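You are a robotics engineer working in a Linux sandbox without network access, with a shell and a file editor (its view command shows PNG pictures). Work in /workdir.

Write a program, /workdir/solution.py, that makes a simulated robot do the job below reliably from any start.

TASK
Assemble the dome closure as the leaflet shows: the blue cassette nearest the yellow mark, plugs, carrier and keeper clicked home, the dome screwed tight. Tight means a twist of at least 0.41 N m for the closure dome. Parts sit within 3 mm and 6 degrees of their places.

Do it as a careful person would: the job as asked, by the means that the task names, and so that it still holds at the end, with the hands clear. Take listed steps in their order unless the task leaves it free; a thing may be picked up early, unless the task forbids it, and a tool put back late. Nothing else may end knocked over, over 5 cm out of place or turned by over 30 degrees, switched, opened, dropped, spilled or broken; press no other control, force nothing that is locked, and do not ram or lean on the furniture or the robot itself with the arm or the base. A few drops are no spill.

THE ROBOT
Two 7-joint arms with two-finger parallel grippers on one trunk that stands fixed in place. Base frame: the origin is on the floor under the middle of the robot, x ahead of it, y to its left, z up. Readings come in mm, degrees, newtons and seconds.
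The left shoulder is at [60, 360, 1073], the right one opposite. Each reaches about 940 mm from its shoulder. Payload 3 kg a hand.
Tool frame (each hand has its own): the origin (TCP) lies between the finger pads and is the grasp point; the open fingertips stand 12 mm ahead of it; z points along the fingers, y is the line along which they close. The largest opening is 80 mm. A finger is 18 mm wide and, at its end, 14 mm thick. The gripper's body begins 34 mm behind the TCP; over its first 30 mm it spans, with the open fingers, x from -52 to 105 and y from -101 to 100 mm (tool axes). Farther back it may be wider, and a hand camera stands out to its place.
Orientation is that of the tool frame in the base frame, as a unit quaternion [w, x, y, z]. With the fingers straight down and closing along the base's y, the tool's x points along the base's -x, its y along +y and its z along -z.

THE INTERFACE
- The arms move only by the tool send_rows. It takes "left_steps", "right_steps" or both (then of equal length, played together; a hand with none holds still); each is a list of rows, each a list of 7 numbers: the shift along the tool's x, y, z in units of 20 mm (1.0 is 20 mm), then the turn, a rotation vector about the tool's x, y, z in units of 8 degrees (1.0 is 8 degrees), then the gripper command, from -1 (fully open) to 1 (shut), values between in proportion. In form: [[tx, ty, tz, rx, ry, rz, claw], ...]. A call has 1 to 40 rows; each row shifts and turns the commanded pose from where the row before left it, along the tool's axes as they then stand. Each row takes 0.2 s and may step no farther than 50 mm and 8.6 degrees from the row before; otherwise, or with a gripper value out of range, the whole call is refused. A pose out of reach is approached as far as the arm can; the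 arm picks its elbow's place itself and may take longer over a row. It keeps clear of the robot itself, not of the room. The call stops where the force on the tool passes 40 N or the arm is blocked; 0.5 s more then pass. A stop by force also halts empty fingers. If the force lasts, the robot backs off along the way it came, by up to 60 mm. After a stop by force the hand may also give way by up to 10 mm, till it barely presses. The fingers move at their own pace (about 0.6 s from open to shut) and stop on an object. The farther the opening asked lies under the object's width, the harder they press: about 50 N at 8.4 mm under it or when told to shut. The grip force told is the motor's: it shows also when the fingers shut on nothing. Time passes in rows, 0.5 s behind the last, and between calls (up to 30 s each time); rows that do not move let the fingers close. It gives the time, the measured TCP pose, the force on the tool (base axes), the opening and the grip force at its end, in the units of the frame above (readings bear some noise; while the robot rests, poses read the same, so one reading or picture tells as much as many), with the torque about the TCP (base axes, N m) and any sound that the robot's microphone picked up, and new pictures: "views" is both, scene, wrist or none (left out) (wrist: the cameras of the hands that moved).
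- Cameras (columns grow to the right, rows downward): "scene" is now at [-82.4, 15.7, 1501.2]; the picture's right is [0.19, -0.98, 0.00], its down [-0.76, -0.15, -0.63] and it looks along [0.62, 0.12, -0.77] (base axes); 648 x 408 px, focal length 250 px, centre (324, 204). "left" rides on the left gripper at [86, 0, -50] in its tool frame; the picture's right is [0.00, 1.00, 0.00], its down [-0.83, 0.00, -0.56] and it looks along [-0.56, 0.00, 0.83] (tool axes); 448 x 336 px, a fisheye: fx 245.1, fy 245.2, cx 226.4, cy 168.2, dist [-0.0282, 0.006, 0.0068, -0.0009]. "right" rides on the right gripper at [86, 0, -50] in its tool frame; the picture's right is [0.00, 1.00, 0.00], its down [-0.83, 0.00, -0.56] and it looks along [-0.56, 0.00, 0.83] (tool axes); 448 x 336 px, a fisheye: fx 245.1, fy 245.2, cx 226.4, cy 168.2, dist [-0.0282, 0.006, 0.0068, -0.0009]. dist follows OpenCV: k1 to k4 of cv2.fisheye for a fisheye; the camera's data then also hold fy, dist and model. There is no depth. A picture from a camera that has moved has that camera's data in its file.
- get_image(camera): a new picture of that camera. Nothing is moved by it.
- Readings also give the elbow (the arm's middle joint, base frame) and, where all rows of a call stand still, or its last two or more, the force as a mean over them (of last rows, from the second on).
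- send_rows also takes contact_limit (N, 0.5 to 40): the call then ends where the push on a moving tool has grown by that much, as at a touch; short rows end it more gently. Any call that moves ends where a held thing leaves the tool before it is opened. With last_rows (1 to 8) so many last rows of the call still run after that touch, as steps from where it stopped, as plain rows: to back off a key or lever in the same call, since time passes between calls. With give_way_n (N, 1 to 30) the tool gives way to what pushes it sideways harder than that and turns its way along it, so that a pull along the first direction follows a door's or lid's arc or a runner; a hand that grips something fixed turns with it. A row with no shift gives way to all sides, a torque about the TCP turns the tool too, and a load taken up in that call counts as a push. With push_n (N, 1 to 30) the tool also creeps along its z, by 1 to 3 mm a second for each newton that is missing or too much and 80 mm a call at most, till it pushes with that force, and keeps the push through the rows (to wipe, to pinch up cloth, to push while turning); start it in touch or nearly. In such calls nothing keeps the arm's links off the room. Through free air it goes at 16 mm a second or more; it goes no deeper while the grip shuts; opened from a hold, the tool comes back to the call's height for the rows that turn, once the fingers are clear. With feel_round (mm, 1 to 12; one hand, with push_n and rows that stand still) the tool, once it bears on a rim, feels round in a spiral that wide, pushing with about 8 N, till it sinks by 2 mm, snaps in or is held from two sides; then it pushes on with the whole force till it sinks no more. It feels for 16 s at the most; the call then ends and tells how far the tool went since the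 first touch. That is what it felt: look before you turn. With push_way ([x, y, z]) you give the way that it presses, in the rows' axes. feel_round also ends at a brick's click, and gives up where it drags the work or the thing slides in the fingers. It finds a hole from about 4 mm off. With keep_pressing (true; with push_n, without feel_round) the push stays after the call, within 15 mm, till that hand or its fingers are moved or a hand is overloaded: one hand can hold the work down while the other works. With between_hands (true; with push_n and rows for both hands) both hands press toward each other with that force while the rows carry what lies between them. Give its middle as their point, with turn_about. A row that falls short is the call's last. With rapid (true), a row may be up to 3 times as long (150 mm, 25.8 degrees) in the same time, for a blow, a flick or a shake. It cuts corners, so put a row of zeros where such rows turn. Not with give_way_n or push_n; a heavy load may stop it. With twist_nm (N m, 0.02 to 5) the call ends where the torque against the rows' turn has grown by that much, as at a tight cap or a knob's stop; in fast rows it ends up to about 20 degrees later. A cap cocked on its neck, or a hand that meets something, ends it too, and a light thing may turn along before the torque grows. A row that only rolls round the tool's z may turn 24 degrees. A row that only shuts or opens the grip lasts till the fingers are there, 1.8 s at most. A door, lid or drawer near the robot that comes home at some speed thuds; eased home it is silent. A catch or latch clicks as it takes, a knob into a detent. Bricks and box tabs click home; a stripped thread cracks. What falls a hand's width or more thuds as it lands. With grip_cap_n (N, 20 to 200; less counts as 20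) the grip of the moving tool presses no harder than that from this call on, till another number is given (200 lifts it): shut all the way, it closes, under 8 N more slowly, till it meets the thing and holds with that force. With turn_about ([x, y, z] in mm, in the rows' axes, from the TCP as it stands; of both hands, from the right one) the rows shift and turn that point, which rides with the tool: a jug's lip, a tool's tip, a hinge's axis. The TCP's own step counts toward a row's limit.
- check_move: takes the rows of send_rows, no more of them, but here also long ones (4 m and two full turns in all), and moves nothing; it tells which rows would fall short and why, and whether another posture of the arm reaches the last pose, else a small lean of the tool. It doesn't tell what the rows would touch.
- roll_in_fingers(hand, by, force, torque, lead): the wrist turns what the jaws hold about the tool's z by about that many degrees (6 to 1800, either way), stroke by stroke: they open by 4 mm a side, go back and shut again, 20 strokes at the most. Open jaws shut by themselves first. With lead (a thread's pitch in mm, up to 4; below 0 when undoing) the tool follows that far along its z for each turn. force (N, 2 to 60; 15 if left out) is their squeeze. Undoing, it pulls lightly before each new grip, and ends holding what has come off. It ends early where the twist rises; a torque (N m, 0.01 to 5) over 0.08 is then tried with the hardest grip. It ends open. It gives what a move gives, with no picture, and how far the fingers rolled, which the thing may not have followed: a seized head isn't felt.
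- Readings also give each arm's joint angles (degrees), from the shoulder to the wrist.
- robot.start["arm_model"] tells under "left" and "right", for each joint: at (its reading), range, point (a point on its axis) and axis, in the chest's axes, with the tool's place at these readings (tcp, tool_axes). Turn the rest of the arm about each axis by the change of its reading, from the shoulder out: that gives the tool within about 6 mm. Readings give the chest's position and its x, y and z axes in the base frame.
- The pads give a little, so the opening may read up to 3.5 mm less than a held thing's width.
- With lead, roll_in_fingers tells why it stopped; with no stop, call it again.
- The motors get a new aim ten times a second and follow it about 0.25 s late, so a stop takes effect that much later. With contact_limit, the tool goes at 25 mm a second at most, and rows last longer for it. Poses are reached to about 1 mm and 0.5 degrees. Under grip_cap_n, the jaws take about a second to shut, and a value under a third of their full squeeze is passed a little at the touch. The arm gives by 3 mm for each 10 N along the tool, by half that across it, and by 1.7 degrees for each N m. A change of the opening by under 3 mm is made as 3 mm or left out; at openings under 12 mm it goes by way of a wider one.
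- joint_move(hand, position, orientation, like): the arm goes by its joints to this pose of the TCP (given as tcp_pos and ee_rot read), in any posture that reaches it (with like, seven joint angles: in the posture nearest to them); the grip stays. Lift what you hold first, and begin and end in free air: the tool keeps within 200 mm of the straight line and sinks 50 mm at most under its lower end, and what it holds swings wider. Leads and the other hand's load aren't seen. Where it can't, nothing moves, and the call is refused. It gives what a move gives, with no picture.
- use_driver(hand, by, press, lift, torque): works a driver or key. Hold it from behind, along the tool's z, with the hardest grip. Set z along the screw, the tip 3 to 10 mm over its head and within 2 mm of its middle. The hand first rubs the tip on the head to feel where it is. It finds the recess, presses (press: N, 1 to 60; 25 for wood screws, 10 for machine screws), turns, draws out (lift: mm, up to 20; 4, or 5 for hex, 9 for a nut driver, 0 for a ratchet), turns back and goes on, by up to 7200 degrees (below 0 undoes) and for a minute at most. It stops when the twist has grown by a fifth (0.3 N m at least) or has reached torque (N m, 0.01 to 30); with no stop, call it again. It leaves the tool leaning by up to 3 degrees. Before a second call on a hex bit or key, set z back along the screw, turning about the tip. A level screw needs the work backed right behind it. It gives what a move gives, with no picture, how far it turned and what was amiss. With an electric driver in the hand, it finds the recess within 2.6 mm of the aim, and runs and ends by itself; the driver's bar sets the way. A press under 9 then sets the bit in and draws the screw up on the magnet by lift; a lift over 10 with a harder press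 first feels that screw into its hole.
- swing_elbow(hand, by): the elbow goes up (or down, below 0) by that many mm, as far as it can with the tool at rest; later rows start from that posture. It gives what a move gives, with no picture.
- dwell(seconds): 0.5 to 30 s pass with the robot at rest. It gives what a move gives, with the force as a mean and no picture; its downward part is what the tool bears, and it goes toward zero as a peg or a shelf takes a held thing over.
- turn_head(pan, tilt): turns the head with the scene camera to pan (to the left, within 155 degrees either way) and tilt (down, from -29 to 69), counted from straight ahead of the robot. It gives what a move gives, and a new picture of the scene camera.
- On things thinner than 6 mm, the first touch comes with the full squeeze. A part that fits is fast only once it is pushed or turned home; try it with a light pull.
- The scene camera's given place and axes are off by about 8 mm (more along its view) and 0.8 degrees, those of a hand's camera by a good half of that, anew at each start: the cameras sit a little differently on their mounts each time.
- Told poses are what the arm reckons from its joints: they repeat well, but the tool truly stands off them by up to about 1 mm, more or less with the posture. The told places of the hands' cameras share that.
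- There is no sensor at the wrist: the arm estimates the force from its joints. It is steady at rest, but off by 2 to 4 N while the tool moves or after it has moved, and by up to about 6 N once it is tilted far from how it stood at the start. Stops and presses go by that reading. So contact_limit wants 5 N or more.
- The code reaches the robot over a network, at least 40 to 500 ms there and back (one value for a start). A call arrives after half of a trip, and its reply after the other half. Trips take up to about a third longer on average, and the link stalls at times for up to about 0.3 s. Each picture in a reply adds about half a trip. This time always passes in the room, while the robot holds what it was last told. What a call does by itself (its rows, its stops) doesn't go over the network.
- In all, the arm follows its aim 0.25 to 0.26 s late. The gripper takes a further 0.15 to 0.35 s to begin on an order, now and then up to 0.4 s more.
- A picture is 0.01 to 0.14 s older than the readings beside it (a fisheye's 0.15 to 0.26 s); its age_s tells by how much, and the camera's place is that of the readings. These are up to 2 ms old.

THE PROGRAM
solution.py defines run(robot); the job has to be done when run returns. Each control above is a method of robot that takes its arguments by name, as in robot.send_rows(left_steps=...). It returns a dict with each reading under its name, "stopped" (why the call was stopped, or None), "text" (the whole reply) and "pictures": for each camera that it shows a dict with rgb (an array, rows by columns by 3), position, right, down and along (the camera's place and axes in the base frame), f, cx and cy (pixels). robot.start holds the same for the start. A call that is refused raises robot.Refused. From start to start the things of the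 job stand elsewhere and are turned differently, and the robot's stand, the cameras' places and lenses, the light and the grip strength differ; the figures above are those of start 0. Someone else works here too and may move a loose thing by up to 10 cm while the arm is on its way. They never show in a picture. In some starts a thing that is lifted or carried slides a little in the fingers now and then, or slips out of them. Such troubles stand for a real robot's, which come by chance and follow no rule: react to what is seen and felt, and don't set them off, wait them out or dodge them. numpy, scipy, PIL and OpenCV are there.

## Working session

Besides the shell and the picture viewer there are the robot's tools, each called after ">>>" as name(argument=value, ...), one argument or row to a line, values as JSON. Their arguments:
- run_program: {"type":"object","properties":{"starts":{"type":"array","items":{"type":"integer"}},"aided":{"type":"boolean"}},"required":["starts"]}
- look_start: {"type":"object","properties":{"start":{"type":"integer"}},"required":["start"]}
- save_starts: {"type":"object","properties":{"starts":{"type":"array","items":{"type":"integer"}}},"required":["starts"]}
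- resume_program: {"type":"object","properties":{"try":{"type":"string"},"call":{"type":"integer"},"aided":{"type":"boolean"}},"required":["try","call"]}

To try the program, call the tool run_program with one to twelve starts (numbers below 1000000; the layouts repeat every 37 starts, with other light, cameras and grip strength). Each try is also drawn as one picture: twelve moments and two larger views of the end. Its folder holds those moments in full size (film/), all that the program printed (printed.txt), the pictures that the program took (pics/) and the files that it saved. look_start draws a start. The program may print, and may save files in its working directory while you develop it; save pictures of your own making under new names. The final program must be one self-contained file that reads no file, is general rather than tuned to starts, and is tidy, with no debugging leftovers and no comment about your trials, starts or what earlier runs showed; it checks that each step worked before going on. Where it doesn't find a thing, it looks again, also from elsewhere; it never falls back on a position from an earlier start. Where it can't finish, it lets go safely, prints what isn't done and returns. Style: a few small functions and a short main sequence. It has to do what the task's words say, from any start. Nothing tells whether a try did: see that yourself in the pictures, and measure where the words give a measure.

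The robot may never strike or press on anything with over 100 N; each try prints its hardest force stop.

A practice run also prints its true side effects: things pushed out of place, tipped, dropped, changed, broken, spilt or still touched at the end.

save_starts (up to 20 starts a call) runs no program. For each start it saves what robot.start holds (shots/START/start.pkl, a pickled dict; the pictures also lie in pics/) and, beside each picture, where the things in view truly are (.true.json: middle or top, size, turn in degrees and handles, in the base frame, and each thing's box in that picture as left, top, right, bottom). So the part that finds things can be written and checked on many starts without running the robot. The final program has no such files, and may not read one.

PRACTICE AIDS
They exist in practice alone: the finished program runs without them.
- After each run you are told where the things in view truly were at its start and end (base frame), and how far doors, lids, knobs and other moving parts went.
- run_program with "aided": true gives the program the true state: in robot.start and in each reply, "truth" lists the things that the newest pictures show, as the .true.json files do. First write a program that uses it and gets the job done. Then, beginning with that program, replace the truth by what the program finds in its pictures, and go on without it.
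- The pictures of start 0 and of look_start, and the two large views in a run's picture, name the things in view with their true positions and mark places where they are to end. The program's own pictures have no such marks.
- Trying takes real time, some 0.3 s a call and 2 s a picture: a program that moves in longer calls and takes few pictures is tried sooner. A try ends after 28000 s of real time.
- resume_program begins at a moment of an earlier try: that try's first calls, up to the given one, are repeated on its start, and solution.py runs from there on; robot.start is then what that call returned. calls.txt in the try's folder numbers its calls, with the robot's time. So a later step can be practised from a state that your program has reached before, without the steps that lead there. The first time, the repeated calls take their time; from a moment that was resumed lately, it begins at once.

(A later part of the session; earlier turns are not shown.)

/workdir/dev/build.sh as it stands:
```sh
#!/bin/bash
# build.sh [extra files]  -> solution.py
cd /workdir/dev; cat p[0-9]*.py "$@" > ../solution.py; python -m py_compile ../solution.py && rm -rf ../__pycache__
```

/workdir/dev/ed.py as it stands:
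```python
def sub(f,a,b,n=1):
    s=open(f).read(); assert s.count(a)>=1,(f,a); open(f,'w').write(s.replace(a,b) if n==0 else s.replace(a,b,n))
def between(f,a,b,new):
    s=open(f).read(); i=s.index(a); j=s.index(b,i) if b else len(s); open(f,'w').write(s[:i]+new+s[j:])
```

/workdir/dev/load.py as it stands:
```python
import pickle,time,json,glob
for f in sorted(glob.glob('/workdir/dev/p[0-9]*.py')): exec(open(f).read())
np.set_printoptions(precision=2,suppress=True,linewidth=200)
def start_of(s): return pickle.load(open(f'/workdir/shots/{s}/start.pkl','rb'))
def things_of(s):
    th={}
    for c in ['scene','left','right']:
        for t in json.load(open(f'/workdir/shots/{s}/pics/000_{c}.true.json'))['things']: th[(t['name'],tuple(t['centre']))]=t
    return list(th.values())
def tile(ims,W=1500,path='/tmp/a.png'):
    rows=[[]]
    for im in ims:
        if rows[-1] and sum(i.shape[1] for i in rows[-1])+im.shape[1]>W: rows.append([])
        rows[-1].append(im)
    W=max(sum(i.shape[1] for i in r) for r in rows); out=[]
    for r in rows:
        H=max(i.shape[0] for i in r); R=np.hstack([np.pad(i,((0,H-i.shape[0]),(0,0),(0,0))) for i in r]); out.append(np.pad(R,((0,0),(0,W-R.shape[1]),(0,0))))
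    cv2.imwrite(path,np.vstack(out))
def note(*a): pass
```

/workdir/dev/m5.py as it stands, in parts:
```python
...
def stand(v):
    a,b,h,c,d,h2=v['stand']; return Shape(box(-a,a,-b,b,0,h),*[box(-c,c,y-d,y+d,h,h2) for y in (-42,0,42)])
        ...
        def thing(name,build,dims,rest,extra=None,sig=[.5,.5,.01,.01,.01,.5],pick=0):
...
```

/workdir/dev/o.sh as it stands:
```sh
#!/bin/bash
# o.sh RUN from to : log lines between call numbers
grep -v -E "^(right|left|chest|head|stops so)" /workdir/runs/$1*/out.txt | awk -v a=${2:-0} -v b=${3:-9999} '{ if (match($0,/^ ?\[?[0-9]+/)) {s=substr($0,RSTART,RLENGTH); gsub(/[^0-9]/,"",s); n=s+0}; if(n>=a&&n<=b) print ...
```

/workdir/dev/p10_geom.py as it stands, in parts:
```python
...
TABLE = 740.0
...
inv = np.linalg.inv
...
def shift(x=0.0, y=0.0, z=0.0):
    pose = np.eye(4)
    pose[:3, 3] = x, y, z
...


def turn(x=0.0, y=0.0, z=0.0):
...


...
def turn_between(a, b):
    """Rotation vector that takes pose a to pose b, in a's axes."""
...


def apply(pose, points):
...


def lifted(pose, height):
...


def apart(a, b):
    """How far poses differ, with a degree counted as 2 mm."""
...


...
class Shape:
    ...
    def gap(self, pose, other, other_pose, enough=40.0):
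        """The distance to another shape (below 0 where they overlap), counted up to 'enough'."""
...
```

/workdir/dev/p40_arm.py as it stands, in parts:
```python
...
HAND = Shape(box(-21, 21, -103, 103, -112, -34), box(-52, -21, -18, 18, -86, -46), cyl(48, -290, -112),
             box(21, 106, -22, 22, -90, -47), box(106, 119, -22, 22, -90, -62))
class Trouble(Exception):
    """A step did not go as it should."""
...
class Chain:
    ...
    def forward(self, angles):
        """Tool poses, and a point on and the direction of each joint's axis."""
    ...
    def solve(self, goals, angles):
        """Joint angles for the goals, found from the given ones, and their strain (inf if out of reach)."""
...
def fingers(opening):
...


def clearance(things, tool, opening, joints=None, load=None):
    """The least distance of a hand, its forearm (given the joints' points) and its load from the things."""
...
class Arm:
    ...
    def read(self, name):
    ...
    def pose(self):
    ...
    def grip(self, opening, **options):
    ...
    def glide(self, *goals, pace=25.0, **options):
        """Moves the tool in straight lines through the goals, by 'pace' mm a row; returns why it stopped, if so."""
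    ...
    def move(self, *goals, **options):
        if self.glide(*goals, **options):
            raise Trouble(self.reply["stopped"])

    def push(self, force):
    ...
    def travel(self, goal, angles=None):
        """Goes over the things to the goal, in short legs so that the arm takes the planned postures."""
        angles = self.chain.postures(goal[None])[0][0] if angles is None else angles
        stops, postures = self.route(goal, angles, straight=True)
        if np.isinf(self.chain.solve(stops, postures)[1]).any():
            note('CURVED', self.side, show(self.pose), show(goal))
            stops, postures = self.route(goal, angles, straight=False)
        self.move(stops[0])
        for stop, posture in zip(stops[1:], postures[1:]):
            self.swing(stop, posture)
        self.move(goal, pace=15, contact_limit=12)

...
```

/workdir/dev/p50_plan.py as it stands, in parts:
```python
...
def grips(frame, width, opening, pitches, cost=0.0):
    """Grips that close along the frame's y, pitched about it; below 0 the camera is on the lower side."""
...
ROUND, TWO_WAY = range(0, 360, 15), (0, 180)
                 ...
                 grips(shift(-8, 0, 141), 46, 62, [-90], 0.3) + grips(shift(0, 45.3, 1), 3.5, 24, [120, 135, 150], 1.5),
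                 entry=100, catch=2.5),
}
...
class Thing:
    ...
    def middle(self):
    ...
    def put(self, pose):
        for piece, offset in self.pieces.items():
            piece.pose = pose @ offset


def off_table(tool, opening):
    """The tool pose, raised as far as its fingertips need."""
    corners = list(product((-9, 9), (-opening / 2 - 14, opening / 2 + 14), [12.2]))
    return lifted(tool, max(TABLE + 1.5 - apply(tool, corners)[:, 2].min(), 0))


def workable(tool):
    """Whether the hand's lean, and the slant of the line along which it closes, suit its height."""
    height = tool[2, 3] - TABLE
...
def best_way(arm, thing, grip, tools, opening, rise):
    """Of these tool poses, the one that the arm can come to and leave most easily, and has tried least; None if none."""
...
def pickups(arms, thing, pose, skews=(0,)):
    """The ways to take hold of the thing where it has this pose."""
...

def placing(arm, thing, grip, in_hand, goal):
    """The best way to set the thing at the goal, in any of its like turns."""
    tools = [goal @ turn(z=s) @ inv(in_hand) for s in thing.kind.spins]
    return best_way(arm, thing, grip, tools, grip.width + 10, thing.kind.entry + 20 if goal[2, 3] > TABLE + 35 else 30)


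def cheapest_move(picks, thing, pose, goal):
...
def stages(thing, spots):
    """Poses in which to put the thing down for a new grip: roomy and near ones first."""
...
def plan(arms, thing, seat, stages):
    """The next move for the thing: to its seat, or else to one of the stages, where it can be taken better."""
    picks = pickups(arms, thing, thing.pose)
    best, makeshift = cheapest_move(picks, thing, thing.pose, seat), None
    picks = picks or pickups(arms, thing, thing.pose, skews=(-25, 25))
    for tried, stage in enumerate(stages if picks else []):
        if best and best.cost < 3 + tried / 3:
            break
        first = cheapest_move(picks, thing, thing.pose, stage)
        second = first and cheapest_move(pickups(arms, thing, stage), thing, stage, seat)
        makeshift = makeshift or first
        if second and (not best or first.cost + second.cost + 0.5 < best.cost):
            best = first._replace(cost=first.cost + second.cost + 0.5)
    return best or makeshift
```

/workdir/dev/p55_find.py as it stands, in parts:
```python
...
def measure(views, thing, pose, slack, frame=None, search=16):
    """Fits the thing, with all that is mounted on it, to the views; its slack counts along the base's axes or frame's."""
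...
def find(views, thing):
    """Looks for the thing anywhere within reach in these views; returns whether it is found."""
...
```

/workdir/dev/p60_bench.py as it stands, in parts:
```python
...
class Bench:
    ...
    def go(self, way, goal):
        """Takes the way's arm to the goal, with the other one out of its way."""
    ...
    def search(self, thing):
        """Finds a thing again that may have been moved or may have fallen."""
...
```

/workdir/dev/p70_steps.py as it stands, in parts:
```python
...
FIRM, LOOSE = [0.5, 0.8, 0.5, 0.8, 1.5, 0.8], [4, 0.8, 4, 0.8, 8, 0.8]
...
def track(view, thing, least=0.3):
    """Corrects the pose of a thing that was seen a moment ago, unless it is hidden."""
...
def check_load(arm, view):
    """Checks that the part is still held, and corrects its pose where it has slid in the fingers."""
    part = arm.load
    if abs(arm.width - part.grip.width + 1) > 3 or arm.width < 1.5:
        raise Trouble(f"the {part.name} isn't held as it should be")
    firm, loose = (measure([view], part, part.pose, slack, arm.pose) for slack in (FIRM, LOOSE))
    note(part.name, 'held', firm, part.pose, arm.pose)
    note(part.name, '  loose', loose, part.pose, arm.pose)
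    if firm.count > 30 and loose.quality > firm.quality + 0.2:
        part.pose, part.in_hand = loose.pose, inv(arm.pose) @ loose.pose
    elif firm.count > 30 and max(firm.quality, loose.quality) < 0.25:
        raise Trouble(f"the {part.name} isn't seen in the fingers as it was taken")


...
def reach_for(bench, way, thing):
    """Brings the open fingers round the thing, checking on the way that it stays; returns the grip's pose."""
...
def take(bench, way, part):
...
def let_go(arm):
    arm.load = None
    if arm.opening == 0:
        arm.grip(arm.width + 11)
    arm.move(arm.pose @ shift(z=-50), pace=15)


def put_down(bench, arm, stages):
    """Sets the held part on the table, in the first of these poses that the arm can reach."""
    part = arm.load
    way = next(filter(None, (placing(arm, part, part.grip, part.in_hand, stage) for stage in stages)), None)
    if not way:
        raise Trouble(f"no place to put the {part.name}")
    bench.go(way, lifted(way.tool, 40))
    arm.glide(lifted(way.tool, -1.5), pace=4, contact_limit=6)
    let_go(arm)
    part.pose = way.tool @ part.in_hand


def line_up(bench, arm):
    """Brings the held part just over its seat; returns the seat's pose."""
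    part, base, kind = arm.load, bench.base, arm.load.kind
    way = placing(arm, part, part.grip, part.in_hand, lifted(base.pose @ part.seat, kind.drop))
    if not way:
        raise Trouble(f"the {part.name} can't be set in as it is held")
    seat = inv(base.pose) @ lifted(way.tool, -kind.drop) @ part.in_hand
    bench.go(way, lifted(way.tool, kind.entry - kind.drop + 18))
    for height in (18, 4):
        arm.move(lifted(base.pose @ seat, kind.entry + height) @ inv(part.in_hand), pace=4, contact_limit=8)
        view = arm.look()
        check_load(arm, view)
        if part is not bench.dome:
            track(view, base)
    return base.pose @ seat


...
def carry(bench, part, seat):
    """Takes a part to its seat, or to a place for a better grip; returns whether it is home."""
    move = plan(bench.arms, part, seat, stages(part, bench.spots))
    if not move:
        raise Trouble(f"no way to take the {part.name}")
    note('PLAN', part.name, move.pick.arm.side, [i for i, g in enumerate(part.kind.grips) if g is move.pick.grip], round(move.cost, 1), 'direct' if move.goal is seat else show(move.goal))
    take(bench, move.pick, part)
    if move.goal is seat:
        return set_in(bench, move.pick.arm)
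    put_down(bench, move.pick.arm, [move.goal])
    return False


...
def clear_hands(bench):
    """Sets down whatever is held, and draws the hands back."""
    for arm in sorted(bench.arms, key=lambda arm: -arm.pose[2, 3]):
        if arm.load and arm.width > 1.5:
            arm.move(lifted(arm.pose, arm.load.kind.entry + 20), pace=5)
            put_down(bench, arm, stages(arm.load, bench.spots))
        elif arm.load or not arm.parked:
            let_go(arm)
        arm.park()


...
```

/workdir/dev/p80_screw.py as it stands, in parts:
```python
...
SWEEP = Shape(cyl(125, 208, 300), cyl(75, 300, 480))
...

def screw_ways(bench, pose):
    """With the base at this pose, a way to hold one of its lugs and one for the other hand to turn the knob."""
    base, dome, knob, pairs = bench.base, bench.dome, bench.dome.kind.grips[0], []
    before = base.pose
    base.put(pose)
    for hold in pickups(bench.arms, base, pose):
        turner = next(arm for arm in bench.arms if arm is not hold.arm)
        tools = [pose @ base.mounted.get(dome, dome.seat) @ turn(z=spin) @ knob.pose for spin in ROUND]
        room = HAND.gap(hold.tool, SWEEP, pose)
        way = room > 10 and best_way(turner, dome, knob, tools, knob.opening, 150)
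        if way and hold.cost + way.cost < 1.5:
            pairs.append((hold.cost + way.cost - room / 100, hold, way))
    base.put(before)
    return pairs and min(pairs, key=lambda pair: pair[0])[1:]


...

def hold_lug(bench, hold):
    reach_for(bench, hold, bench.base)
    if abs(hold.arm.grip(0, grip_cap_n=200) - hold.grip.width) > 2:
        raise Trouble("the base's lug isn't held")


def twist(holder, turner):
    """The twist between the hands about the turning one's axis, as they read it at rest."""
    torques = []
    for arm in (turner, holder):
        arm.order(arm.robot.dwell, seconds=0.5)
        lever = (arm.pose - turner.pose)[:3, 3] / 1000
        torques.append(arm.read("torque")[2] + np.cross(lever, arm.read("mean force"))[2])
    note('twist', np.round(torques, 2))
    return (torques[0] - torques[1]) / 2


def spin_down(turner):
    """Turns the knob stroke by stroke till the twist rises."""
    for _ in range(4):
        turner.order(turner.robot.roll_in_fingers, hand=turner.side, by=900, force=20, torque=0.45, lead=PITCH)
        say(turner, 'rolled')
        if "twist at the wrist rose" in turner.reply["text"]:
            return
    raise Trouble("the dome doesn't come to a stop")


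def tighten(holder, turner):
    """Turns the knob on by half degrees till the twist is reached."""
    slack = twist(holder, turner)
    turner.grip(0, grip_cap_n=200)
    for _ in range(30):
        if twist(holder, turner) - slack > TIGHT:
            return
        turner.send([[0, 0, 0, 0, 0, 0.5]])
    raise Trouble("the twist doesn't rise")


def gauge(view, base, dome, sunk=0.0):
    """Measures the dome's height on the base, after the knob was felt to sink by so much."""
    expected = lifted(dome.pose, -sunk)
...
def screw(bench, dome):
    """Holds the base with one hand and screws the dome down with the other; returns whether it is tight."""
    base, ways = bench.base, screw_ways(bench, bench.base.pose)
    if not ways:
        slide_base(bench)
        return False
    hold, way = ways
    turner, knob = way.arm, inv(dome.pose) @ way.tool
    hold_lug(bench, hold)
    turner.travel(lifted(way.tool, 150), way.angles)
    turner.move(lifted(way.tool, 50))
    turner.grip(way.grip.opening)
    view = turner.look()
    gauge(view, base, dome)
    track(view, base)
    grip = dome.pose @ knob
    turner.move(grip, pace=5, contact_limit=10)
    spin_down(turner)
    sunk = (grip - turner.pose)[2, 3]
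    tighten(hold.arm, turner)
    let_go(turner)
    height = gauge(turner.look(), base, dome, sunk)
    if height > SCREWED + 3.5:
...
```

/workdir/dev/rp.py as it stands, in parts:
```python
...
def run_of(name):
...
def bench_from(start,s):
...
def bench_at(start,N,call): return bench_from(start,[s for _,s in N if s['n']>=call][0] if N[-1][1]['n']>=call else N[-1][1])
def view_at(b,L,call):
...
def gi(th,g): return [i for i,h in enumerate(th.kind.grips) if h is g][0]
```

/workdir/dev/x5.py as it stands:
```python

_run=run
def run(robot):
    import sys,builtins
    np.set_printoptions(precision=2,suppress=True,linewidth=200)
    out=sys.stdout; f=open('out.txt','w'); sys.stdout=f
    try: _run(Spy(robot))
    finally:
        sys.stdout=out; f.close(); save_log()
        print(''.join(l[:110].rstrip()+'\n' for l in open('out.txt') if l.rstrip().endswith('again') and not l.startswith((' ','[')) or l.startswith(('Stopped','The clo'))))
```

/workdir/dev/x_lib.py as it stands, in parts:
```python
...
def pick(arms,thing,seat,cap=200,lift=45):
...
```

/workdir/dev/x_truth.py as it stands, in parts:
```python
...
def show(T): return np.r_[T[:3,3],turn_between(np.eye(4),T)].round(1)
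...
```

```bash
cd /workdir/dev; export OMP_NUM_THREADS=1 OPENBLAS_NUM_THREADS=1; ./o.sh 031_start43 300 455 170 | grep -v -E "tracked|loose" | head -70; cat rp.py | head -40; cat h4.py
```

```text
dome: stopped in row 3 (left hand): touch by as much as was asked; the commanded pose now lies on the row's line, as far along as the tool got; trying again
[303] TROUBLE [787.5 20.3 841. ] F[0. 1. 0.] w24.1 touch 
[303] TROUBLE [300.7 -460.2 1130.5] F[-3. 1. 0.] w80.1 
 310 base found q0.50 n1045 [-0.5 -0.5 -0. -0. -0.1 0. ] E[-0. -0. -0.]
 316 dome found q0.74 n214 [2.4 -6.5 -0. -1. 0. -0. ] E[-0. 0. 1.]
 316 PLAN dome left [5] 5.4 [560.9 50.9 787. 100.8 41.8 -100.8]
dome: stopped in row 3 (left hand): touch by as much as was asked; the commanded pose now lies on the row's line, as far along as the tool got; trying again
[323] TROUBLE [789.9 15.1 843.7] F[1. 0. 5.] w23.6 touch 
[323] TROUBLE [299.7 -459.9 1130.9] F[0. -0. -2.] w80.1 
 330 base found q0.58 n1036 [-0.1 0.6 -0. -0. -0. -0. ] E[-0. 0. -0.]
 336 dome found q0.77 n349 [5.9 1.2 0.1 0.3 -0. 0. ] E[-0. -1. -0.]
 336 PLAN dome left [5] 6.2 [560.9 50.9 787. 100.8 41.8 -100.8]
dome: stopped in row 3 (left hand): touch by as much as was asked; the commanded pose now lies on the row's line, as far along as the tool got; trying again
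[343] TROUBLE [794. 13.7 843.6] F[3. -0. 6.] w24.0 touch 
[343] TROUBLE [300.2 -460.1 1130.3] F[1. 1. -2.] w80.1 
 350 base found q0.48 n780 [0.2 -0.3 -0. 0.1 -0. -0.1] E[-0. 0. -0.]
 354 dome found q0.75 n319 [2.9 -3.8 0. -0.6 0. -0. ] E[1. -0. 1.]
 354 PLAN dome left [5] 7.2 [560.9 50.9 787. 100.8 41.8 -100.8]
dome: stopped in row 3 (left hand): touch by as much as was asked; the commanded pose now lies on the row's line, as far along as the tool got; trying again
[359] TROUBLE [801.8 18.5 844.2] F[2. 0. 2.] w24.0 touch 
[359] TROUBLE [300.2 -460.1 1130.3] F[1. 1. -2.] w80.1 
 366 base found q0.69 n909 [-0.4 0.2 -0. -0.1 0. 0.1] E[-1. 0. -0.]
 370 dome found q0.76 n319 [4.3 -6.8 0.1 -0.8 -0. -0. ] E[2. -0. -0.]
 370 PLAN dome right [5] 4.1 [582. -0. 787. -127.3 0. 127.3]
 382 dome held q0.53 n88 [-0.1 0.7 0.1 -0.3 -1.4 -0. ] E[1. -1. 0.]
 391 dome found q0.84 n182 [2.5 -0.7 -0.2 -1. -0.6 -0. ] E[1. 1. 1.]
 391 PLAN dome left [3] 0.4 direct
 403 dome held q0.71 n70 [0.1 0.1 -0.1 -0.1 -0.4 0.1] E[-0. -0. -0.]
 407 dome held q0.69 n71 [0.1 0.1 0. -0. -0.5 0.1] E[-1. -1. -1.]
 409 dome held q0.69 n71 [0.1 0.1 0. -0. -0.5 0.1] E[-1. -0. -1.]
[411] in (0, 0) [692.8 67.9 927.3] F[2. 2. 3.] w46.9 touch 
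 411 off [0.2 0.3 -0.2 0. -0.1 0. ]
 414 dome seated q0.58 n96 [-1.1 -0.6 -0.7 0. -0.3 0. ] E[-0. -1. -1.]
 429 dome down q0.45 n199 [-0.3 -0.6 0.8 -0.2 -0.1 -0. ] E[-1. 1. 0.]
dome: the base isn't where it was; trying again
[429] TROUBLE [692.1 67.6 973.9] F[1. -1. 3.] w62.1 
[429] TROUBLE [635.8 132.1 759.1] F[-1. 1. -0.] w21.9 
 440 base found q0.47 n355 [0.4 0.1 -0. 0. -0. 0.6] E[1. 1. -0.]
 453 dome down q0.56 n197 [0.4 -0.1 0.9 0.1 0.1 -0. ] E[0. -0. 0.]
[455] rolled [692.3 67.9 916.9] F[-0. 0. -2.] w71.6 fingers rolled: 900.0 | strokes: 7
# offline replay helpers: L,start,N=run_of(name); b=bench_at(start,N,call); v=view_at(b,L,call)
exec(open('/workdir/dev/load.py').read()); exec(open('/workdir/dev/x_truth.py').read())
import sys
def say(*a): pass
class R: Refused=Exception
def run_of(name):
    d=sorted(glob.glob(f'/workdir/runs/{name}*'))[0]
    return (pickle.load(open(d+'/log.pkl','rb')),*pickle.load(open(d+'/notes.pkl','rb')))
def bench_from(start,s):
    r=R(); r.start=start; b=Bench(r); T={t.name:t for t in b.things}; b.spots=s['spots']; b.T=T
    for n,(pose,m,ih,g) in s['things'].items():
        t=T[n]; t.pose=pose; t.mounted={T[k]:o for k,o in m.items()}; t.in_hand=ih; t.grip=t.kind.grips[g[0]] if g and g[0]<len(t.kind.grips) else None
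    for a,(mount,op,load,reply) in zip(b.arms,s['arms']): a.mount=mount; a.opening=op; a.load=T.get(load); a.reply=reply
    return b
def bench_at(start,N,call): return bench_from(start,[s for _,s in N if s['n']>=call][0] if N[-1][1]['n']>=call else N[-1][1])
def view_at(b,L,call):
    r=L[call-1][2]; side=list(r['pictures'])[0]; a=b.arms[side=='right']; a.reply=r
    return View(r['pictures'][side],a.pose@a.mount,[(fingers(round(a.width)),a.pose)]),a
def overlay(v,items,sc=4,pad=25):
    im=cv2.resize(v.lens['rgb'][...,::-1].copy(),None,fx=sc,fy=sc,interpolation=cv2.INTER_CUBIC); im=(255*(im/255.)**0.7).astype(np.uint8); P=[]
    for shape,pose,c in items:
        px=v.edges(shape,pose)[1]; P+=list(px)
        for p in px: cv2.circle(im,tuple(np.int32((p+.5)*sc)),1,c,-1)
    if not P: return im[::-sc,::-sc]
    lo=np.maximum(np.min(P,0)-pad,0).astype(int)*sc; hi=(np.max(P,0)+pad).astype(int)*sc
    return im[lo[1]:hi[1],lo[0]:hi[0]][::-1,::-1]
def gi(th,g): return [i for i,h in enumerate(th.kind.grips) if h is g][0]
exec(open('h1.py').read().split("\nif __n"+"ame__")[0])
cases=list(held_cases(sys.argv[1]+'*'))
for CREASE in eval(sys.argv[2]):
  res={}
  for run,n,b,v,a,th,pose,tr in cases:
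    if not tr: continue
    k=th.name.split()[-1]
    f0,f=(measure([v],th,pose,s,a.pose) for s in([0.5,0.8,0.5,0.8,1.5,0.8],[4,0.8,4,0.8,8,0.8]))
    if f0.count<20: continue
    e=lambda p:np.linalg.norm(apply(p,th.shape.mid)-tr[0]['centre'])
    res.setdefault(k,[]).append([f0.quality,f.quality-f0.quality,e(pose),e(f0.pose),e(f.pose),int(run),n])
  for k,r in res.items():
    r=np.array(r); p=lambda x,q:np.percentile(x,q).round(2)
    print(CREASE,k,len(r),'q',p(r[:,0],[0,10,50]),'gain',p(r[:,1],[50,90,100]),'err prior',p(r[:,2],[50,90]),'firm',p(r[:,3],[50,90]),'loose',p(r[:,4],[50,90,100]))
    for x in r[(r[:,1]>0.17)|(r[:,2]>2.5)]: print('      ',x)
```

```bash
cd /workdir/dev; export OMP_NUM_THREADS=1 OPENBLAS_NUM_THREADS=1; cat > v3.py <<'E'
import sys,pickle,glob
for d in sorted(glob.glob('/workdir/runs/%s*/log.pkl'%sys.argv[1])):
    L=pickle.load(open(d,'rb'))
    for n,(name,k,r) in enumerate(L):
        for l in r['text'].split('\n'):
            if 'out of reach' in l: print(d.split('/')[3],n+1,name,l[l.find('can:'):][:150])
E
python3 v3.py 031
```

```text
031_start38 212 send_rows can: row 18 (row 18: joint 3, 6 at its end (1 is at the shoulder); short by 4.0 mm and 5.0 degrees)
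031_start38 213 send_rows can: row 1 (row 1: joint 3, 6 at its end (1 is at the shoulder); short by 18.0 mm and 0.0 degrees)
031_start38 214 send_rows can: row 2 (row 2: joint 3, 6 at its end (1 is at the shoulder); short by 4.0 mm and 0.0 degrees)
031_start38 215 send_rows can: row 9 (row 9: joint 3, 6 at its end (1 is at the shoulder); short by 3.0 mm and 4.0 degrees)
031_start38 244 send_rows can: row 17 (row 17: joint 3, 5 at its end (1 is at the shoulder); short by 2.0 mm and 3.0 degrees)
031_start38 245 send_rows can: row 3 (row 3: joint 3, 5 at its end (1 is at the shoulder); short by 13.0 mm and 2.0 degrees)
031_start41 211 send_rows can: row 17 (row 17: joint 4 at its end (1 is at the shoulder); short by 4.0 mm and 1.0 degrees)
031_start41 218 send_rows can: row 9 (row 9: joint 5, 6 at its end (1 is at the shoulder); short by 20.0 mm and 6.0 degrees)
031_start41 219 send_rows can: row 1 (row 1: joint 5, 6 at its end (1 is at the shoulder); short by 20.0 mm and 0.0 degrees)
031_start47 199 send_rows can: row 17 (row 17: joint 3, 5 at its end (1 is at the shoulder); short by 6.0 mm and 6.0 degrees)
031_start50 168 send_rows can: row 17 (row 17: joint 3, 5 at its end (1 is at the shoulder); short by 6.0 mm and 5.0 degrees)
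031_start50 351 send_rows can: row 6 (row 6: the arm would meet the other arm; short by 5.0 mm and 0.0 degrees)
031_start50 379 send_rows can: row 3 (row 3: the arm would meet the other arm; short by 25.0 mm and 0.0 degrees)
031_start50 382 send_rows can: row 5 (row 5: the arm would meet the other arm; short by 5.0 mm and 0.0 degrees)
```

```bash
cd /workdir/dev; export OMP_NUM_THREADS=1 OPENBLAS_NUM_THREADS=1; ./o.sh 031_start43 262 303 170 | grep -v -E "loose" | head -40; cat h1.py | head -20; cat > v4.py <<'E'
exec(open('rp.py').read())
L,start,N=run_of('031_start43'); b=bench_at(start,N,316)
for t in b.things: print(t.name, show(t.pose), t.middle.round())
d=b.dome
for sk in ((0,),(-25,25)):
  for w in pickups(b.arms,d,d.pose,sk): print(sk,w.arm.side,gi(d,w.grip),round(w.cost,2),show(w.tool),fingers(w.grip.opening).gap(w.tool,d.shape,d.pose),HAND.gap(w.tool,d.shape,d.pose))
E
python3 v4.py
```

```text
 265 keeper found q0.67 n186 [-0.6 -0. -0. 0. 0. -2. ] E[-0. 0. -0.]
 265 PLAN keeper left [0] 0.7 direct
 271 keeper tracked q0.84 n145 [-0.1 -0.6 -0. -0. -0. 0.1] E[-0. -0. -0.]
 274 keeper tracked q0.59 n143 [0.2 0.1 0. -0. 0. 0.1] E[-0. -0. -0.]
 277 keeper held q0.64 n112 [0. 0. -0.1 -0. -0.9 0. ] E[-0. 1. -1.]
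 281 keeper held q0.68 n110 [0.2 -0.1 -0. -0. -0.5 -0.1] E[-0. -0. -0.]
 281 base tracked q0.51 n814 [0.2 -0.8 0. -0. 0. 0.3] E[0. 0. -0.]
 283 keeper held q0.66 n111 [0.2 -0.1 -0. -0.1 -0.5 -0.1] E[-0. -0. 0.]
 283 base tracked q0.53 n749 [0.1 0.2 0. -0. 0. 0.1] E[0. 0. -0.]
[285] in (0, 0) [692.6 67.3 879.2] F[1. -1. 1.] w30.4 touch 
 285 off [0.1 0.4 1.8 -0. 0.2 0.3]
[286] push12 [693.2 67. 878.7] F[-0. 1. 11.] w30.4 
[287] push22 [693.2 67.2 877.5] F[-4. 3. 20.] w30.4 heard: snap
 295 dome found q0.74 n188 [-1. -0.7 -0. -0.5 0. -0. ] E[0. 0. -0.]
 295 PLAN dome left [5] 4.5 [560.9 50.9 787. 100.8 41.8 -100.8]
 302 dome tracked q0.47 n163 [0.3 0.4 -0. -0.1 -0. -0. ] E[0. 1. 1.]
dome: stopped in row 3 (left hand): touch by as much as was asked; the commanded pose now lies on the row's line, as far along as the tool got; trying again
[303] TROUBLE [787.5 20.3 841. ] F[0. 1. 0.] w24.1 touch 
[303] TROUBLE [300.7 -460.2 1130.5] F[-3. 1. 0.] w80.1 
exec(open('rp.py').read())
def held_cases(pattern):
    for d in sorted(glob.glob(f'/workdir/runs/{pattern}')):
        L,start,N=run_of(d.split('/')[-1]); prior=None; last=None
        for rec,s in N:
            if isinstance(rec,tuple) and rec[1]=='tracked' and rec[0]!='base': prior=None
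            if isinstance(rec,tuple) and rec[1]=='held':
                b=bench_from(start,s); v,a=view_at(b,L,s['n']); th=b.T[rec[0]]
                if prior is None: prior=inv(a.pose)@rec[3]
                yield d[-2:],s['n'],b,v,a,th,a.pose@prior,rec[4]
if __name__=='__main__':
  ALT={'plug':[PLUG,Shape(cyl(6,0,8),cyl(8,8,22)),Shape(cyl(6.1,0,8),cyl(8.1,8,21.5))],'cassette':[CASSETTE,Shape(box(-24.5,24.5,-3,3,0,80)),Shape(box(-24.7,24.7,-3,3,0,80))],
       'keeper':[KEEPER,Shape(box(-28,28,-15.5,15.5,0,14))],'carrier':[CARRIER],'ring':[RING],'dome':[DOME]}
  res={}
  for run,n,b,v,a,th,pose,tr in held_cases('030*'):
    k=th.name.split()[-1]; g=gi(th,th.grip) if th.grip else -1
    for j,sh in enumerate(ALT[k]):
        th.shape=sh; f=measure([v],th,pose,LOOSE,a.pose); f0=measure([v],th,pose,FIRM,a.pose)
        mid=apply(pose,sh.mid); ray=unit(v.eye-mid); d=apply(f.pose,sh.mid)-mid
        res.setdefault((k,g,j),[]).append(np.r_[d@ray,d@np.cross(ray,a.pose[:3,1]),(inv(a.pose)@f.pose@inv(pose)@a.pose)[0,2]*57,f0.quality,f.quality,int(run)])
leaflet [885.4 210.  740.1 -26.9  14.9 -56.8] [980. 269. 855.]
base [692.6  66.7 739.6  -0.1  -0.  -47.8] [693.  67. 766.]
dome [814.8  24.8 787.   34.5  85.1 -34.5] [866. -25. 787.]
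green cassette [699.3  72.9 793.6  -0.1  -0.  -47.8] [699.  73. 833.]
orange cassette [692.6  66.8 793.6  -0.1  -0.  -47.8] [693.  67. 834.]
blue cassette [686.   60.8 793.6  -0.1  -0.  -47.8] [686.  61. 834.]
stand [511.9 179.1 739.6  -0.   -0.   97.7] [512. 179. 753.]
carrier [692.6  66.8 783.9  -0.1  -0.  -47.8] [693.  67. 818.]
ring [692.6  66.8 763.6  -0.1  -0.  -47.8] [693.  67. 768.]
keeper [692.6  66.9 863.9  -0.1  -0.  -47.8] [693.  67. 871.]
first plug [714.1  86.3 783.9  -0.1  -0.  -47.8] [714.  86. 795.]
second plug [671.1  47.3 783.9  -0.1  -0.  -47.8] [671.  47. 795.]
(-25, 25) left 5 1.78 [788.2  -4.1 809.6 123.4 -72.5  31.4] -8.203193977868622 -7.203193977868622
```

```bash
cd /workdir/dev; export OMP_NUM_THREADS=1 OPENBLAS_NUM_THREADS=1; cp -r /workdir/dev /tmp/dev_bak7 2>/dev/null; cat > /tmp/e.py <<'E'
import sys; sys.path.insert(0,'/workdir/dev')
from ed import *
sub('p40_arm.py','''        if self.glide(*goals, **options):
            raise Trouble(self.reply["stopped"])
''','''        if self.glide(*goals, **options) or apart(self.pose, goals[-1]) > 8:
            raise Trouble(self.reply["stopped"] or f"the {self.side} arm falls short")
''')
sub('p40_arm.py','''        self.move(stops[0])
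''','''        self.glide(stops[0])
''')
sub('p50_plan.py','entry=100, catch=2.5','entry=100, catch=9')
sub('p50_plan.py','''    picks = picks or pickups(arms, thing, thing.pose, skews=(-25, 25))
''','''    picks = picks or [way for way in pickups(arms, thing, thing.pose, skews=(-25, 25))
                      if fingers(way.grip.opening).gap(way.tool, thing.shape, thing.pose) > 0]
''')
sub('p50_plan.py','''            piece.pose = pose @ offset

''','''            piece.pose = pose @ offset

    def supposing(self, pose, question):
        """The answer to a question if the thing had this pose."""
        before = self.pose
        self.put(pose)
        answer = question()
        self.put(before)
        return answer

''')
sub('p70_steps.py','''    arm.move(arm.pose @ shift(z=-50), pace=15)
''','''    arm.glide(arm.pose @ shift(z=-50), pace=15)
''')
between('p70_steps.py','def put_down(','def line_up(','''def put_down(bench, arm, stages, hover=40):
    """Sets the held part on the table, in the first of these poses that the arm can reach."""
    part = arm.load
    way = next(filter(None, (placing(arm, part, part.grip, part.in_hand, stage, hover) for stage in stages)), None)
    if not way:
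        raise Trouble(f"no place to put the {part.name}")
    bench.go(way, lifted(way.tool, hover))
    arm.glide(lifted(way.tool, -1.5), pace=4, contact_limit=6)
    let_go(arm)
    part.pose = way.tool @ part.in_hand


''')
sub('p50_plan.py','def placing(arm, thing, grip, in_hand, goal):','def placing(arm, thing, grip, in_hand, goal, hover=30):')
sub('p50_plan.py','thing.kind.entry + 20 if goal[2, 3] > TABLE + 35 else 30)','thing.kind.entry + 20 if goal[2, 3] > TABLE + 35 else hover)')
E
python3 /tmp/e.py; grep -n "hover" p*.py
```

```text
p50_plan.py:136:def placing(arm, thing, grip, in_hand, goal, hover=30):
p50_plan.py:139:    return best_way(arm, thing, grip, tools, grip.width + 10, thing.kind.entry + 20 if goal[2, 3] > TABLE + 35 else hover)
p70_steps.py:73:def put_down(bench, arm, stages, hover=40):
p70_steps.py:76:    way = next(filter(None, (placing(arm, part, part.grip, part.in_hand, stage, hover) for stage in stages)), None)
p70_steps.py:79:    bench.go(way, lifted(way.tool, hover))
```

```bash
cd /workdir/dev; export OMP_NUM_THREADS=1 OPENBLAS_NUM_THREADS=1; sed -i 's/def put_down(bench, arm, stages, hover=40)/def put_down(bench, arm, stages, hover=30)/' p70_steps.py; ./build.sh; cat > v5.py <<'E'
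exec(open('rp.py').read())
import time
rows=[]
for d in sorted(glob.glob(f'/workdir/runs/{sys.argv[1]}*')):
    L,start,N=run_of(d.split('/')[-1])
    for rec,s in N:
        if isinstance(rec,tuple) and rec[1]=='held':
            b=bench_from(start,s); v,a=view_at(b,L,s['n']); th=b.T[rec[0]]; pose=rec[3]; tr=rec[4]
            firm=measure([v],th,pose,FIRM,a.pose)
            if firm.quality>=0.55: continue
            t0=time.time()
            fits={p:measure([v],th,a.pose@turn(y=p)@inv(a.pose)@pose,LOOSE,a.pose) for p in range(-105,106,15)}
            p=max(fits,key=lambda p:fits[p].quality*(fits[p].count>30))
            e=lambda q:np.linalg.norm(apply(q,th.shape.mid)-tr[0]['centre']).round(1) if tr else None
            print(d[-2:],s['n'],th.name,'g',gi(th,th.grip),'firm q%.2f n%d'%firm[1:],e(pose),'| loose q%.2f'%fits[0].quality,e(fits[0].pose),'| best',p,'q%.2f n%d'%fits[p][1:],e(fits[p].pose),'%.1fs'%(time.time()-t0),flush=True)
E
python3 v5.py 031
```

```text
38 139 second plug g 9 firm q0.49 n92 1.3 | loose q0.72 2.1 | best -90 q0.73 n92 2.1 0.4s
38 166 second plug g 0 firm q0.00 n0 1.1 | loose q0.00 1.1 | best -105 q0.31 n24 25.2 0.3s
38 189 carrier g 3 firm q0.44 n271 1.6 | loose q0.59 1.2 | best 0 q0.59 n266 1.2 0.9s
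38 277 green cassette g 0 firm q0.53 n115 4.4 | loose q0.88 0.8 | best 0 q0.88 n118 0.8 0.6s
38 354 keeper g 1 firm q0.12 n111 2.4 | loose q0.78 0.4 | best 0 q0.78 n111 0.4 0.6s
38 444 dome g 0 firm q0.52 n198 1.2 | loose q0.69 0.9 | best 0 q0.69 n197 0.9 0.6s
38 446 dome g 0 firm q0.45 n198 0.8 | loose q0.63 0.4 | best 0 q0.63 n198 0.4 0.8s
41 153 second plug g 0 firm q0.00 n0 0.5 | loose q0.00 0.5 | best -15 q0.61 n38 6.1 0.4s
43 103 second plug g 0 firm q0.22 n90 3.2 | loose q0.24 3.3 | best -15 q0.27 n94 4.3 0.6s
43 135 second plug g 0 firm q0.29 n77 0.9 | loose q0.86 2.7 | best 0 q0.86 n57 2.7 0.6s
43 137 second plug g 0 firm q0.00 n0 2.8 | loose q0.00 2.8 | best -105 q0.08 n92 25.2 0.2s
43 142 second plug g 0 firm q0.00 n0 2.9 | loose q0.00 2.9 | best -105 q0.00 n0 25.4 0.1s
43 382 dome g 5 firm q0.53 n88 2.5 | loose q0.70 2.3 | best 0 q0.70 n98 2.3 1.0s
47 125 second plug g 9 firm q0.16 n71 3.8 | loose q0.33 2.9 | best 45 q0.45 n90 3.1 0.7s
47 146 second plug g 0 firm q0.46 n97 2.4 | loose q0.71 1.2 | best 15 q0.74 n101 1.9 0.6s
47 175 carrier g 2 firm q0.30 n253 0.9 | loose q0.52 2.0 | best 0 q0.52 n251 2.0 1.0s
47 198 carrier g 0 firm q0.55 n298 1.1 | loose q0.62 0.7 | best 0 q0.62 n298 0.7 0.9s
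47 231 carrier g 0 firm q0.45 n298 1.7 | loose q0.68 2.5 | best 0 q0.68 n298 2.5 1.1s
47 235 carrier g 0 firm q0.52 n298 1.4 | loose q0.52 1.6 | best 0 q0.52 n298 1.6 1.0s
47 237 carrier g 0 firm q0.53 n288 1.6 | loose q0.56 1.7 | best 0 q0.56 n288 1.7 0.8s
47 363 dome g 6 firm q0.47 n109 3.7 | loose q0.56 2.4 | best 0 q0.56 n113 2.4 0.8s
47 383 dome g 2 firm q0.49 n99 2.1 | loose q0.64 2.4 | best 0 q0.64 n98 2.4 0.6s
47 387 dome g 2 firm q0.48 n99 2.2 | loose q0.61 1.1 | best 0 q0.61 n99 1.1 0.7s
47 389 dome g 2 firm q0.46 n99 2.6 | loose q0.62 1.4 | best 0 q0.62 n97 1.4 0.6s
48 74 first plug g 2 firm q0.49 n90 0.8 | loose q0.71 3.1 | best 15 q0.74 n89 0.8 0.7s
48 149 second plug g 0 firm q0.00 n0 1.1 | loose q0.00 1.1 | best -105 q0.28 n48 30.9 0.3s
48 303 dome g 5 firm q0.19 n117 6.4 | loose q0.68 1.3 | best 0 q0.68 n130 1.3 1.0s
48 328 dome g 2 firm q0.54 n111 0.4 | loose q0.54 0.6 | best 0 q0.54 n111 0.6 0.7s
48 330 dome g 2 firm q0.53 n111 0.2 | loose q0.53 0.4 | best -15 q0.53 n111 0.5 0.7s
49 74 first plug g 5 firm q0.50 n84 0.3 | loose q0.78 3.1 | best 0 q0.78 n85 3.1 0.7s
49 139 second plug g 0 firm q0.53 n97 0.8 | loose q0.67 2.7 | best 0 q0.67 n96 2.7 0.7s
49 159 carrier g 3 firm q0.48 n241 1.9 | loose q0.54 2.1 | best 0 q0.54 n240 2.1 0.8s
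49 326 dome g 2 firm q0.52 n124 1.2 | loose q0.57 0.6 | best 0 q0.57 n124 0.6 0.7s
49 328 dome g 2 firm q0.50 n124 1.7 | loose q0.53 1.1 | best 0 q0.53 n124 1.1 0.6s
50 126 second plug g 0 firm q0.00 n0 0.4 | loose q0.00 0.4 | best -105 q0.26 n92 28.9 0.4s
50 146 carrier g 2 firm q0.49 n273 0.8 | loose q0.54 1.2 | best 0 q0.54 n272 1.2 0.9s
50 202 carrier g 0 firm q0.53 n288 1.3 | loose q0.57 1.1 | best 0 q0.57 n288 1.1 0.8s
51 127 second plug g 0 firm q0.00 n0 0.8 | loose q0.00 0.8 | best -105 q0.15 n46 24.1 0.3s
51 153 carrier g 0 firm q0.43 n298 2.2 | loose q0.64 1.0 | best 0 q0.64 n298 1.0 0.7s
52 127 second plug g 0 firm q0.00 n0 1.0 | loose q0.00 1.0 | best -60 q0.46 n61 21.9 0.3s
52 170 carrier g 0 firm q0.24 n298 33.6 | loose q0.28 35.2 | best -105 q0.37 n239 33.5 0.8s
52 172 carrier g 0 firm q0.25 n288 33.1 | loose q0.29 29.0 | best -105 q0.39 n236 37.1 0.7s
54 91 first plug g 4 firm q0.44 n73 1.6 | loose q0.70 3.3 | best 0 q0.70 n71 3.3 0.7s
54 293 keeper g 0 firm q0.53 n110 1.1 | loose q0.57 0.7 | best 0 q0.57 n113 0.7 0.6s
54 324 dome g 2 firm q0.53 n115 0.5 | loose q0.53 0.5 | best 0 q0.53 n114 0.5 0.7s
54 326 dome g 2 firm q0.52 n115 1.0 | loose q0.52 0.7 | best 0 q0.52 n115 0.7 0.7s
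```

```bash
cd /workdir/dev; export OMP_NUM_THREADS=1 OPENBLAS_NUM_THREADS=1; cat > /tmp/e.py <<'E'
import sys; sys.path.insert(0,'/workdir/dev')
from ed import *
sub('p70_steps.py','''    if firm.count > 30 and loose.quality > firm.quality + 0.2:
        part.pose, part.in_hand = loose.pose, inv(arm.pose) @ loose.pose
    elif firm.count > 30 and max(firm.quality, loose.quality) < 0.25:
        raise Trouble(f"the {part.name} isn't seen in the fingers as it was taken")
''','''    if firm.count > 30 and max(firm.quality, loose.quality) < 0.35:
        raise Trouble(f"the {part.name} isn't seen in the fingers as it was taken")
    if firm.count > 30 and loose.quality > firm.quality + 0.2:
        part.pose, part.in_hand = loose.pose, inv(arm.pose) @ loose.pose
''')
sub('p70_steps.py','''            arm.move(lifted(arm.pose, arm.load.kind.entry + 20), pace=5)
            put_down(bench, arm, stages(arm.load, bench.spots))
''','''            hover = 20 + 2 * arm.load.shape.half.max()
            arm.glide(lifted(arm.pose, hover), pace=5)
            put_down(bench, arm, stages(arm.load, bench.spots), hover)
''')
sub('p70_steps.py','''    """Sets down whatever is held, and draws the hands back."""''','''    """Sets down whatever is held, from well above since it may have swung in the fingers, and draws the hands back."""''')
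sub('p70_steps.py','''        raise Trouble(f"no way to take the {part.name}")
    note(''','''        return make_room(bench, part)
    note(''')
# sliding and making room
between('p80_screw.py','def screw_ways(','def twist(','''def screw_ways(bench):
    """A way to hold one of the base's lugs, and one for the other hand to turn the knob; None if there are none."""
    base, dome, knob, pairs = bench.base, bench.dome, bench.dome.kind.grips[0], []
    tools = [dome.pose @ turn(z=spin) @ knob.pose for spin in ROUND]
    for hold in pickups(bench.arms, base, base.pose):
        turner = next(arm for arm in bench.arms if arm is not hold.arm)
        forearm = np.linspace(*hold.arm.chain.forward(hold.angles[None])[1][0, 3:5], 20)
        room = min(HAND.gap(hold.tool, SWEEP, base.pose), np.hypot(*(forearm - dome.middle)[:, :2].T).min() - 180)
        way = room > 10 and best_way(turner, dome, knob, tools, knob.opening, 150)
        if way and hold.cost + way.cost < 1.5:
            pairs.append((hold.cost + way.cost - room / 100, hold, way))
    return min(pairs, key=lambda pair: pair[0])[1:] if pairs else None


''')
sub('p70_steps.py','def line_up(','''def hold_lug(bench, hold):
    reach_for(bench, hold, bench.base)
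    if abs(hold.arm.grip(0, grip_cap_n=200) - hold.grip.width) > 2:
        raise Trouble("the base's lug isn't held")


def slide_path(base, hold, goal):
    """The poses in which a hand that holds a lug slides the base to the goal; None if the way isn't free."""
    way, yaw, chain = (goal - base.pose)[:3, 3], turn_between(base.pose, goal)[2], hold.arm.chain
    poses = [shift(*way * t) @ base.pose @ turn(z=yaw * t) for t in np.linspace(0, 1, 12)[1:]]
    tools = np.array(poses) @ inv(base.pose) @ hold.tool
    angles, strain = chain.solve(tools, np.tile(hold.angles, (len(tools), 1)))
    free = all(clearance(base.others, tool, hold.grip.opening, joints) > 2 and
               all(base.shape.gap(pose, t.shape, t.pose) > 3 for t in base.others)
               for pose, tool, joints in zip(poses, tools, chain.forward(angles)[1]))
    return tools if free and strain.max() < 3 else None


def slide_base(bench, suits):
    """Slides the base by a lug to a roomy place that suits."""
    base = bench.base
    holds = pickups(bench.arms, base, base.pose)
    goals = sorted(stages(base, bench.spots), key=lambda goal: abs(turn_between(base.pose, goal)[2]) // 50)
    for goal, hold in product(goals, holds):
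        path = slide_path(base, hold, goal) if apart(base.pose, goal) > 50 else None
        if path is not None and base.supposing(goal, suits):
            note('SLIDE', hold.arm.side, show(base.pose), show(goal))
            hold_lug(bench, hold)
            hold.arm.move(*path, pace=6)
            base.put(goal)
            let_go(hold.arm)
            return bench.search(base)
    raise Trouble("the base can't be moved to a better place")


def make_room(bench, part):
    """Moves aside the nearest loose thing that keeps the hands from the part."""
    def free():
        return pickups(bench.arms, part, part.pose)

    fixed = {*bench.base.mounted, *bench.stand.pieces, bench.leaflet}
    for thing in sorted(set(part.others) - fixed, key=lambda t: np.linalg.norm(t.middle - part.middle)):
        if thing.supposing(lifted(thing.pose, -1000), free):
            note('ROOM', thing.name)
            if thing is bench.base:
                return slide_base(bench, free)
            picks = pickups(bench.arms, thing, thing.pose)
            for stage in stages(thing, bench.spots):
                move = cheapest_move(picks, thing, thing.pose, stage)
                if move and thing.supposing(stage, free):
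                    take(bench, move.pick, thing)
                    return put_down(bench, move.pick.arm, [stage])
    raise Trouble(f"no way to take the {part.name}")


def line_up(''')
sub('p80_screw.py','''    base, ways = bench.base, screw_ways(bench, bench.base.pose)
    if not ways:
        slide_base(bench)
        return False
''','''    base, ways = bench.base, screw_ways(bench)
    if not ways:
        return slide_base(bench, lambda: screw_ways(bench))
''')
sub('p80_screw.py','track(view, base)','track(view, base, 0.15)')
sub('p80_screw.py','''            return
    raise Trouble("the dome doesn't come to a stop")''','''            return
        if turner.width < 30:
            raise Trouble("the dome's knob isn't held")
    raise Trouble("the dome doesn't come to a stop")''')
E
python3 /tmp/e.py; ./build.sh; cat > v4.py <<'E'
exec(open('rp.py').read())
import time
L,start,N=run_of('031_start43'); b=bench_at(start,N,295); d=b.dome
def hold_lug(b,h): print('would hold',h.arm.side,gi(b.base,h.grip),show(h.tool)); raise SystemExit
def note(*a): print(*a, time.time()-t0)
t0=time.time(); print(carry(b,d,b.base.pose@d.seat))
E
python3 v4.py
```

```text
ROOM base 2.734377145767212
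SLIDE left [693.1  67.3 739.6  -0.   -0.  -47.9] [530. -20. 740.  -0.  -0. -90.] 4.546386241912842
would hold left 2 [636.1 130.3 759.6  69.3 156.1  -6.1]
```

```bash
cd /workdir/dev; ./build.sh x_truth.py x_log.py x5.py
```

```text
(no output)
```

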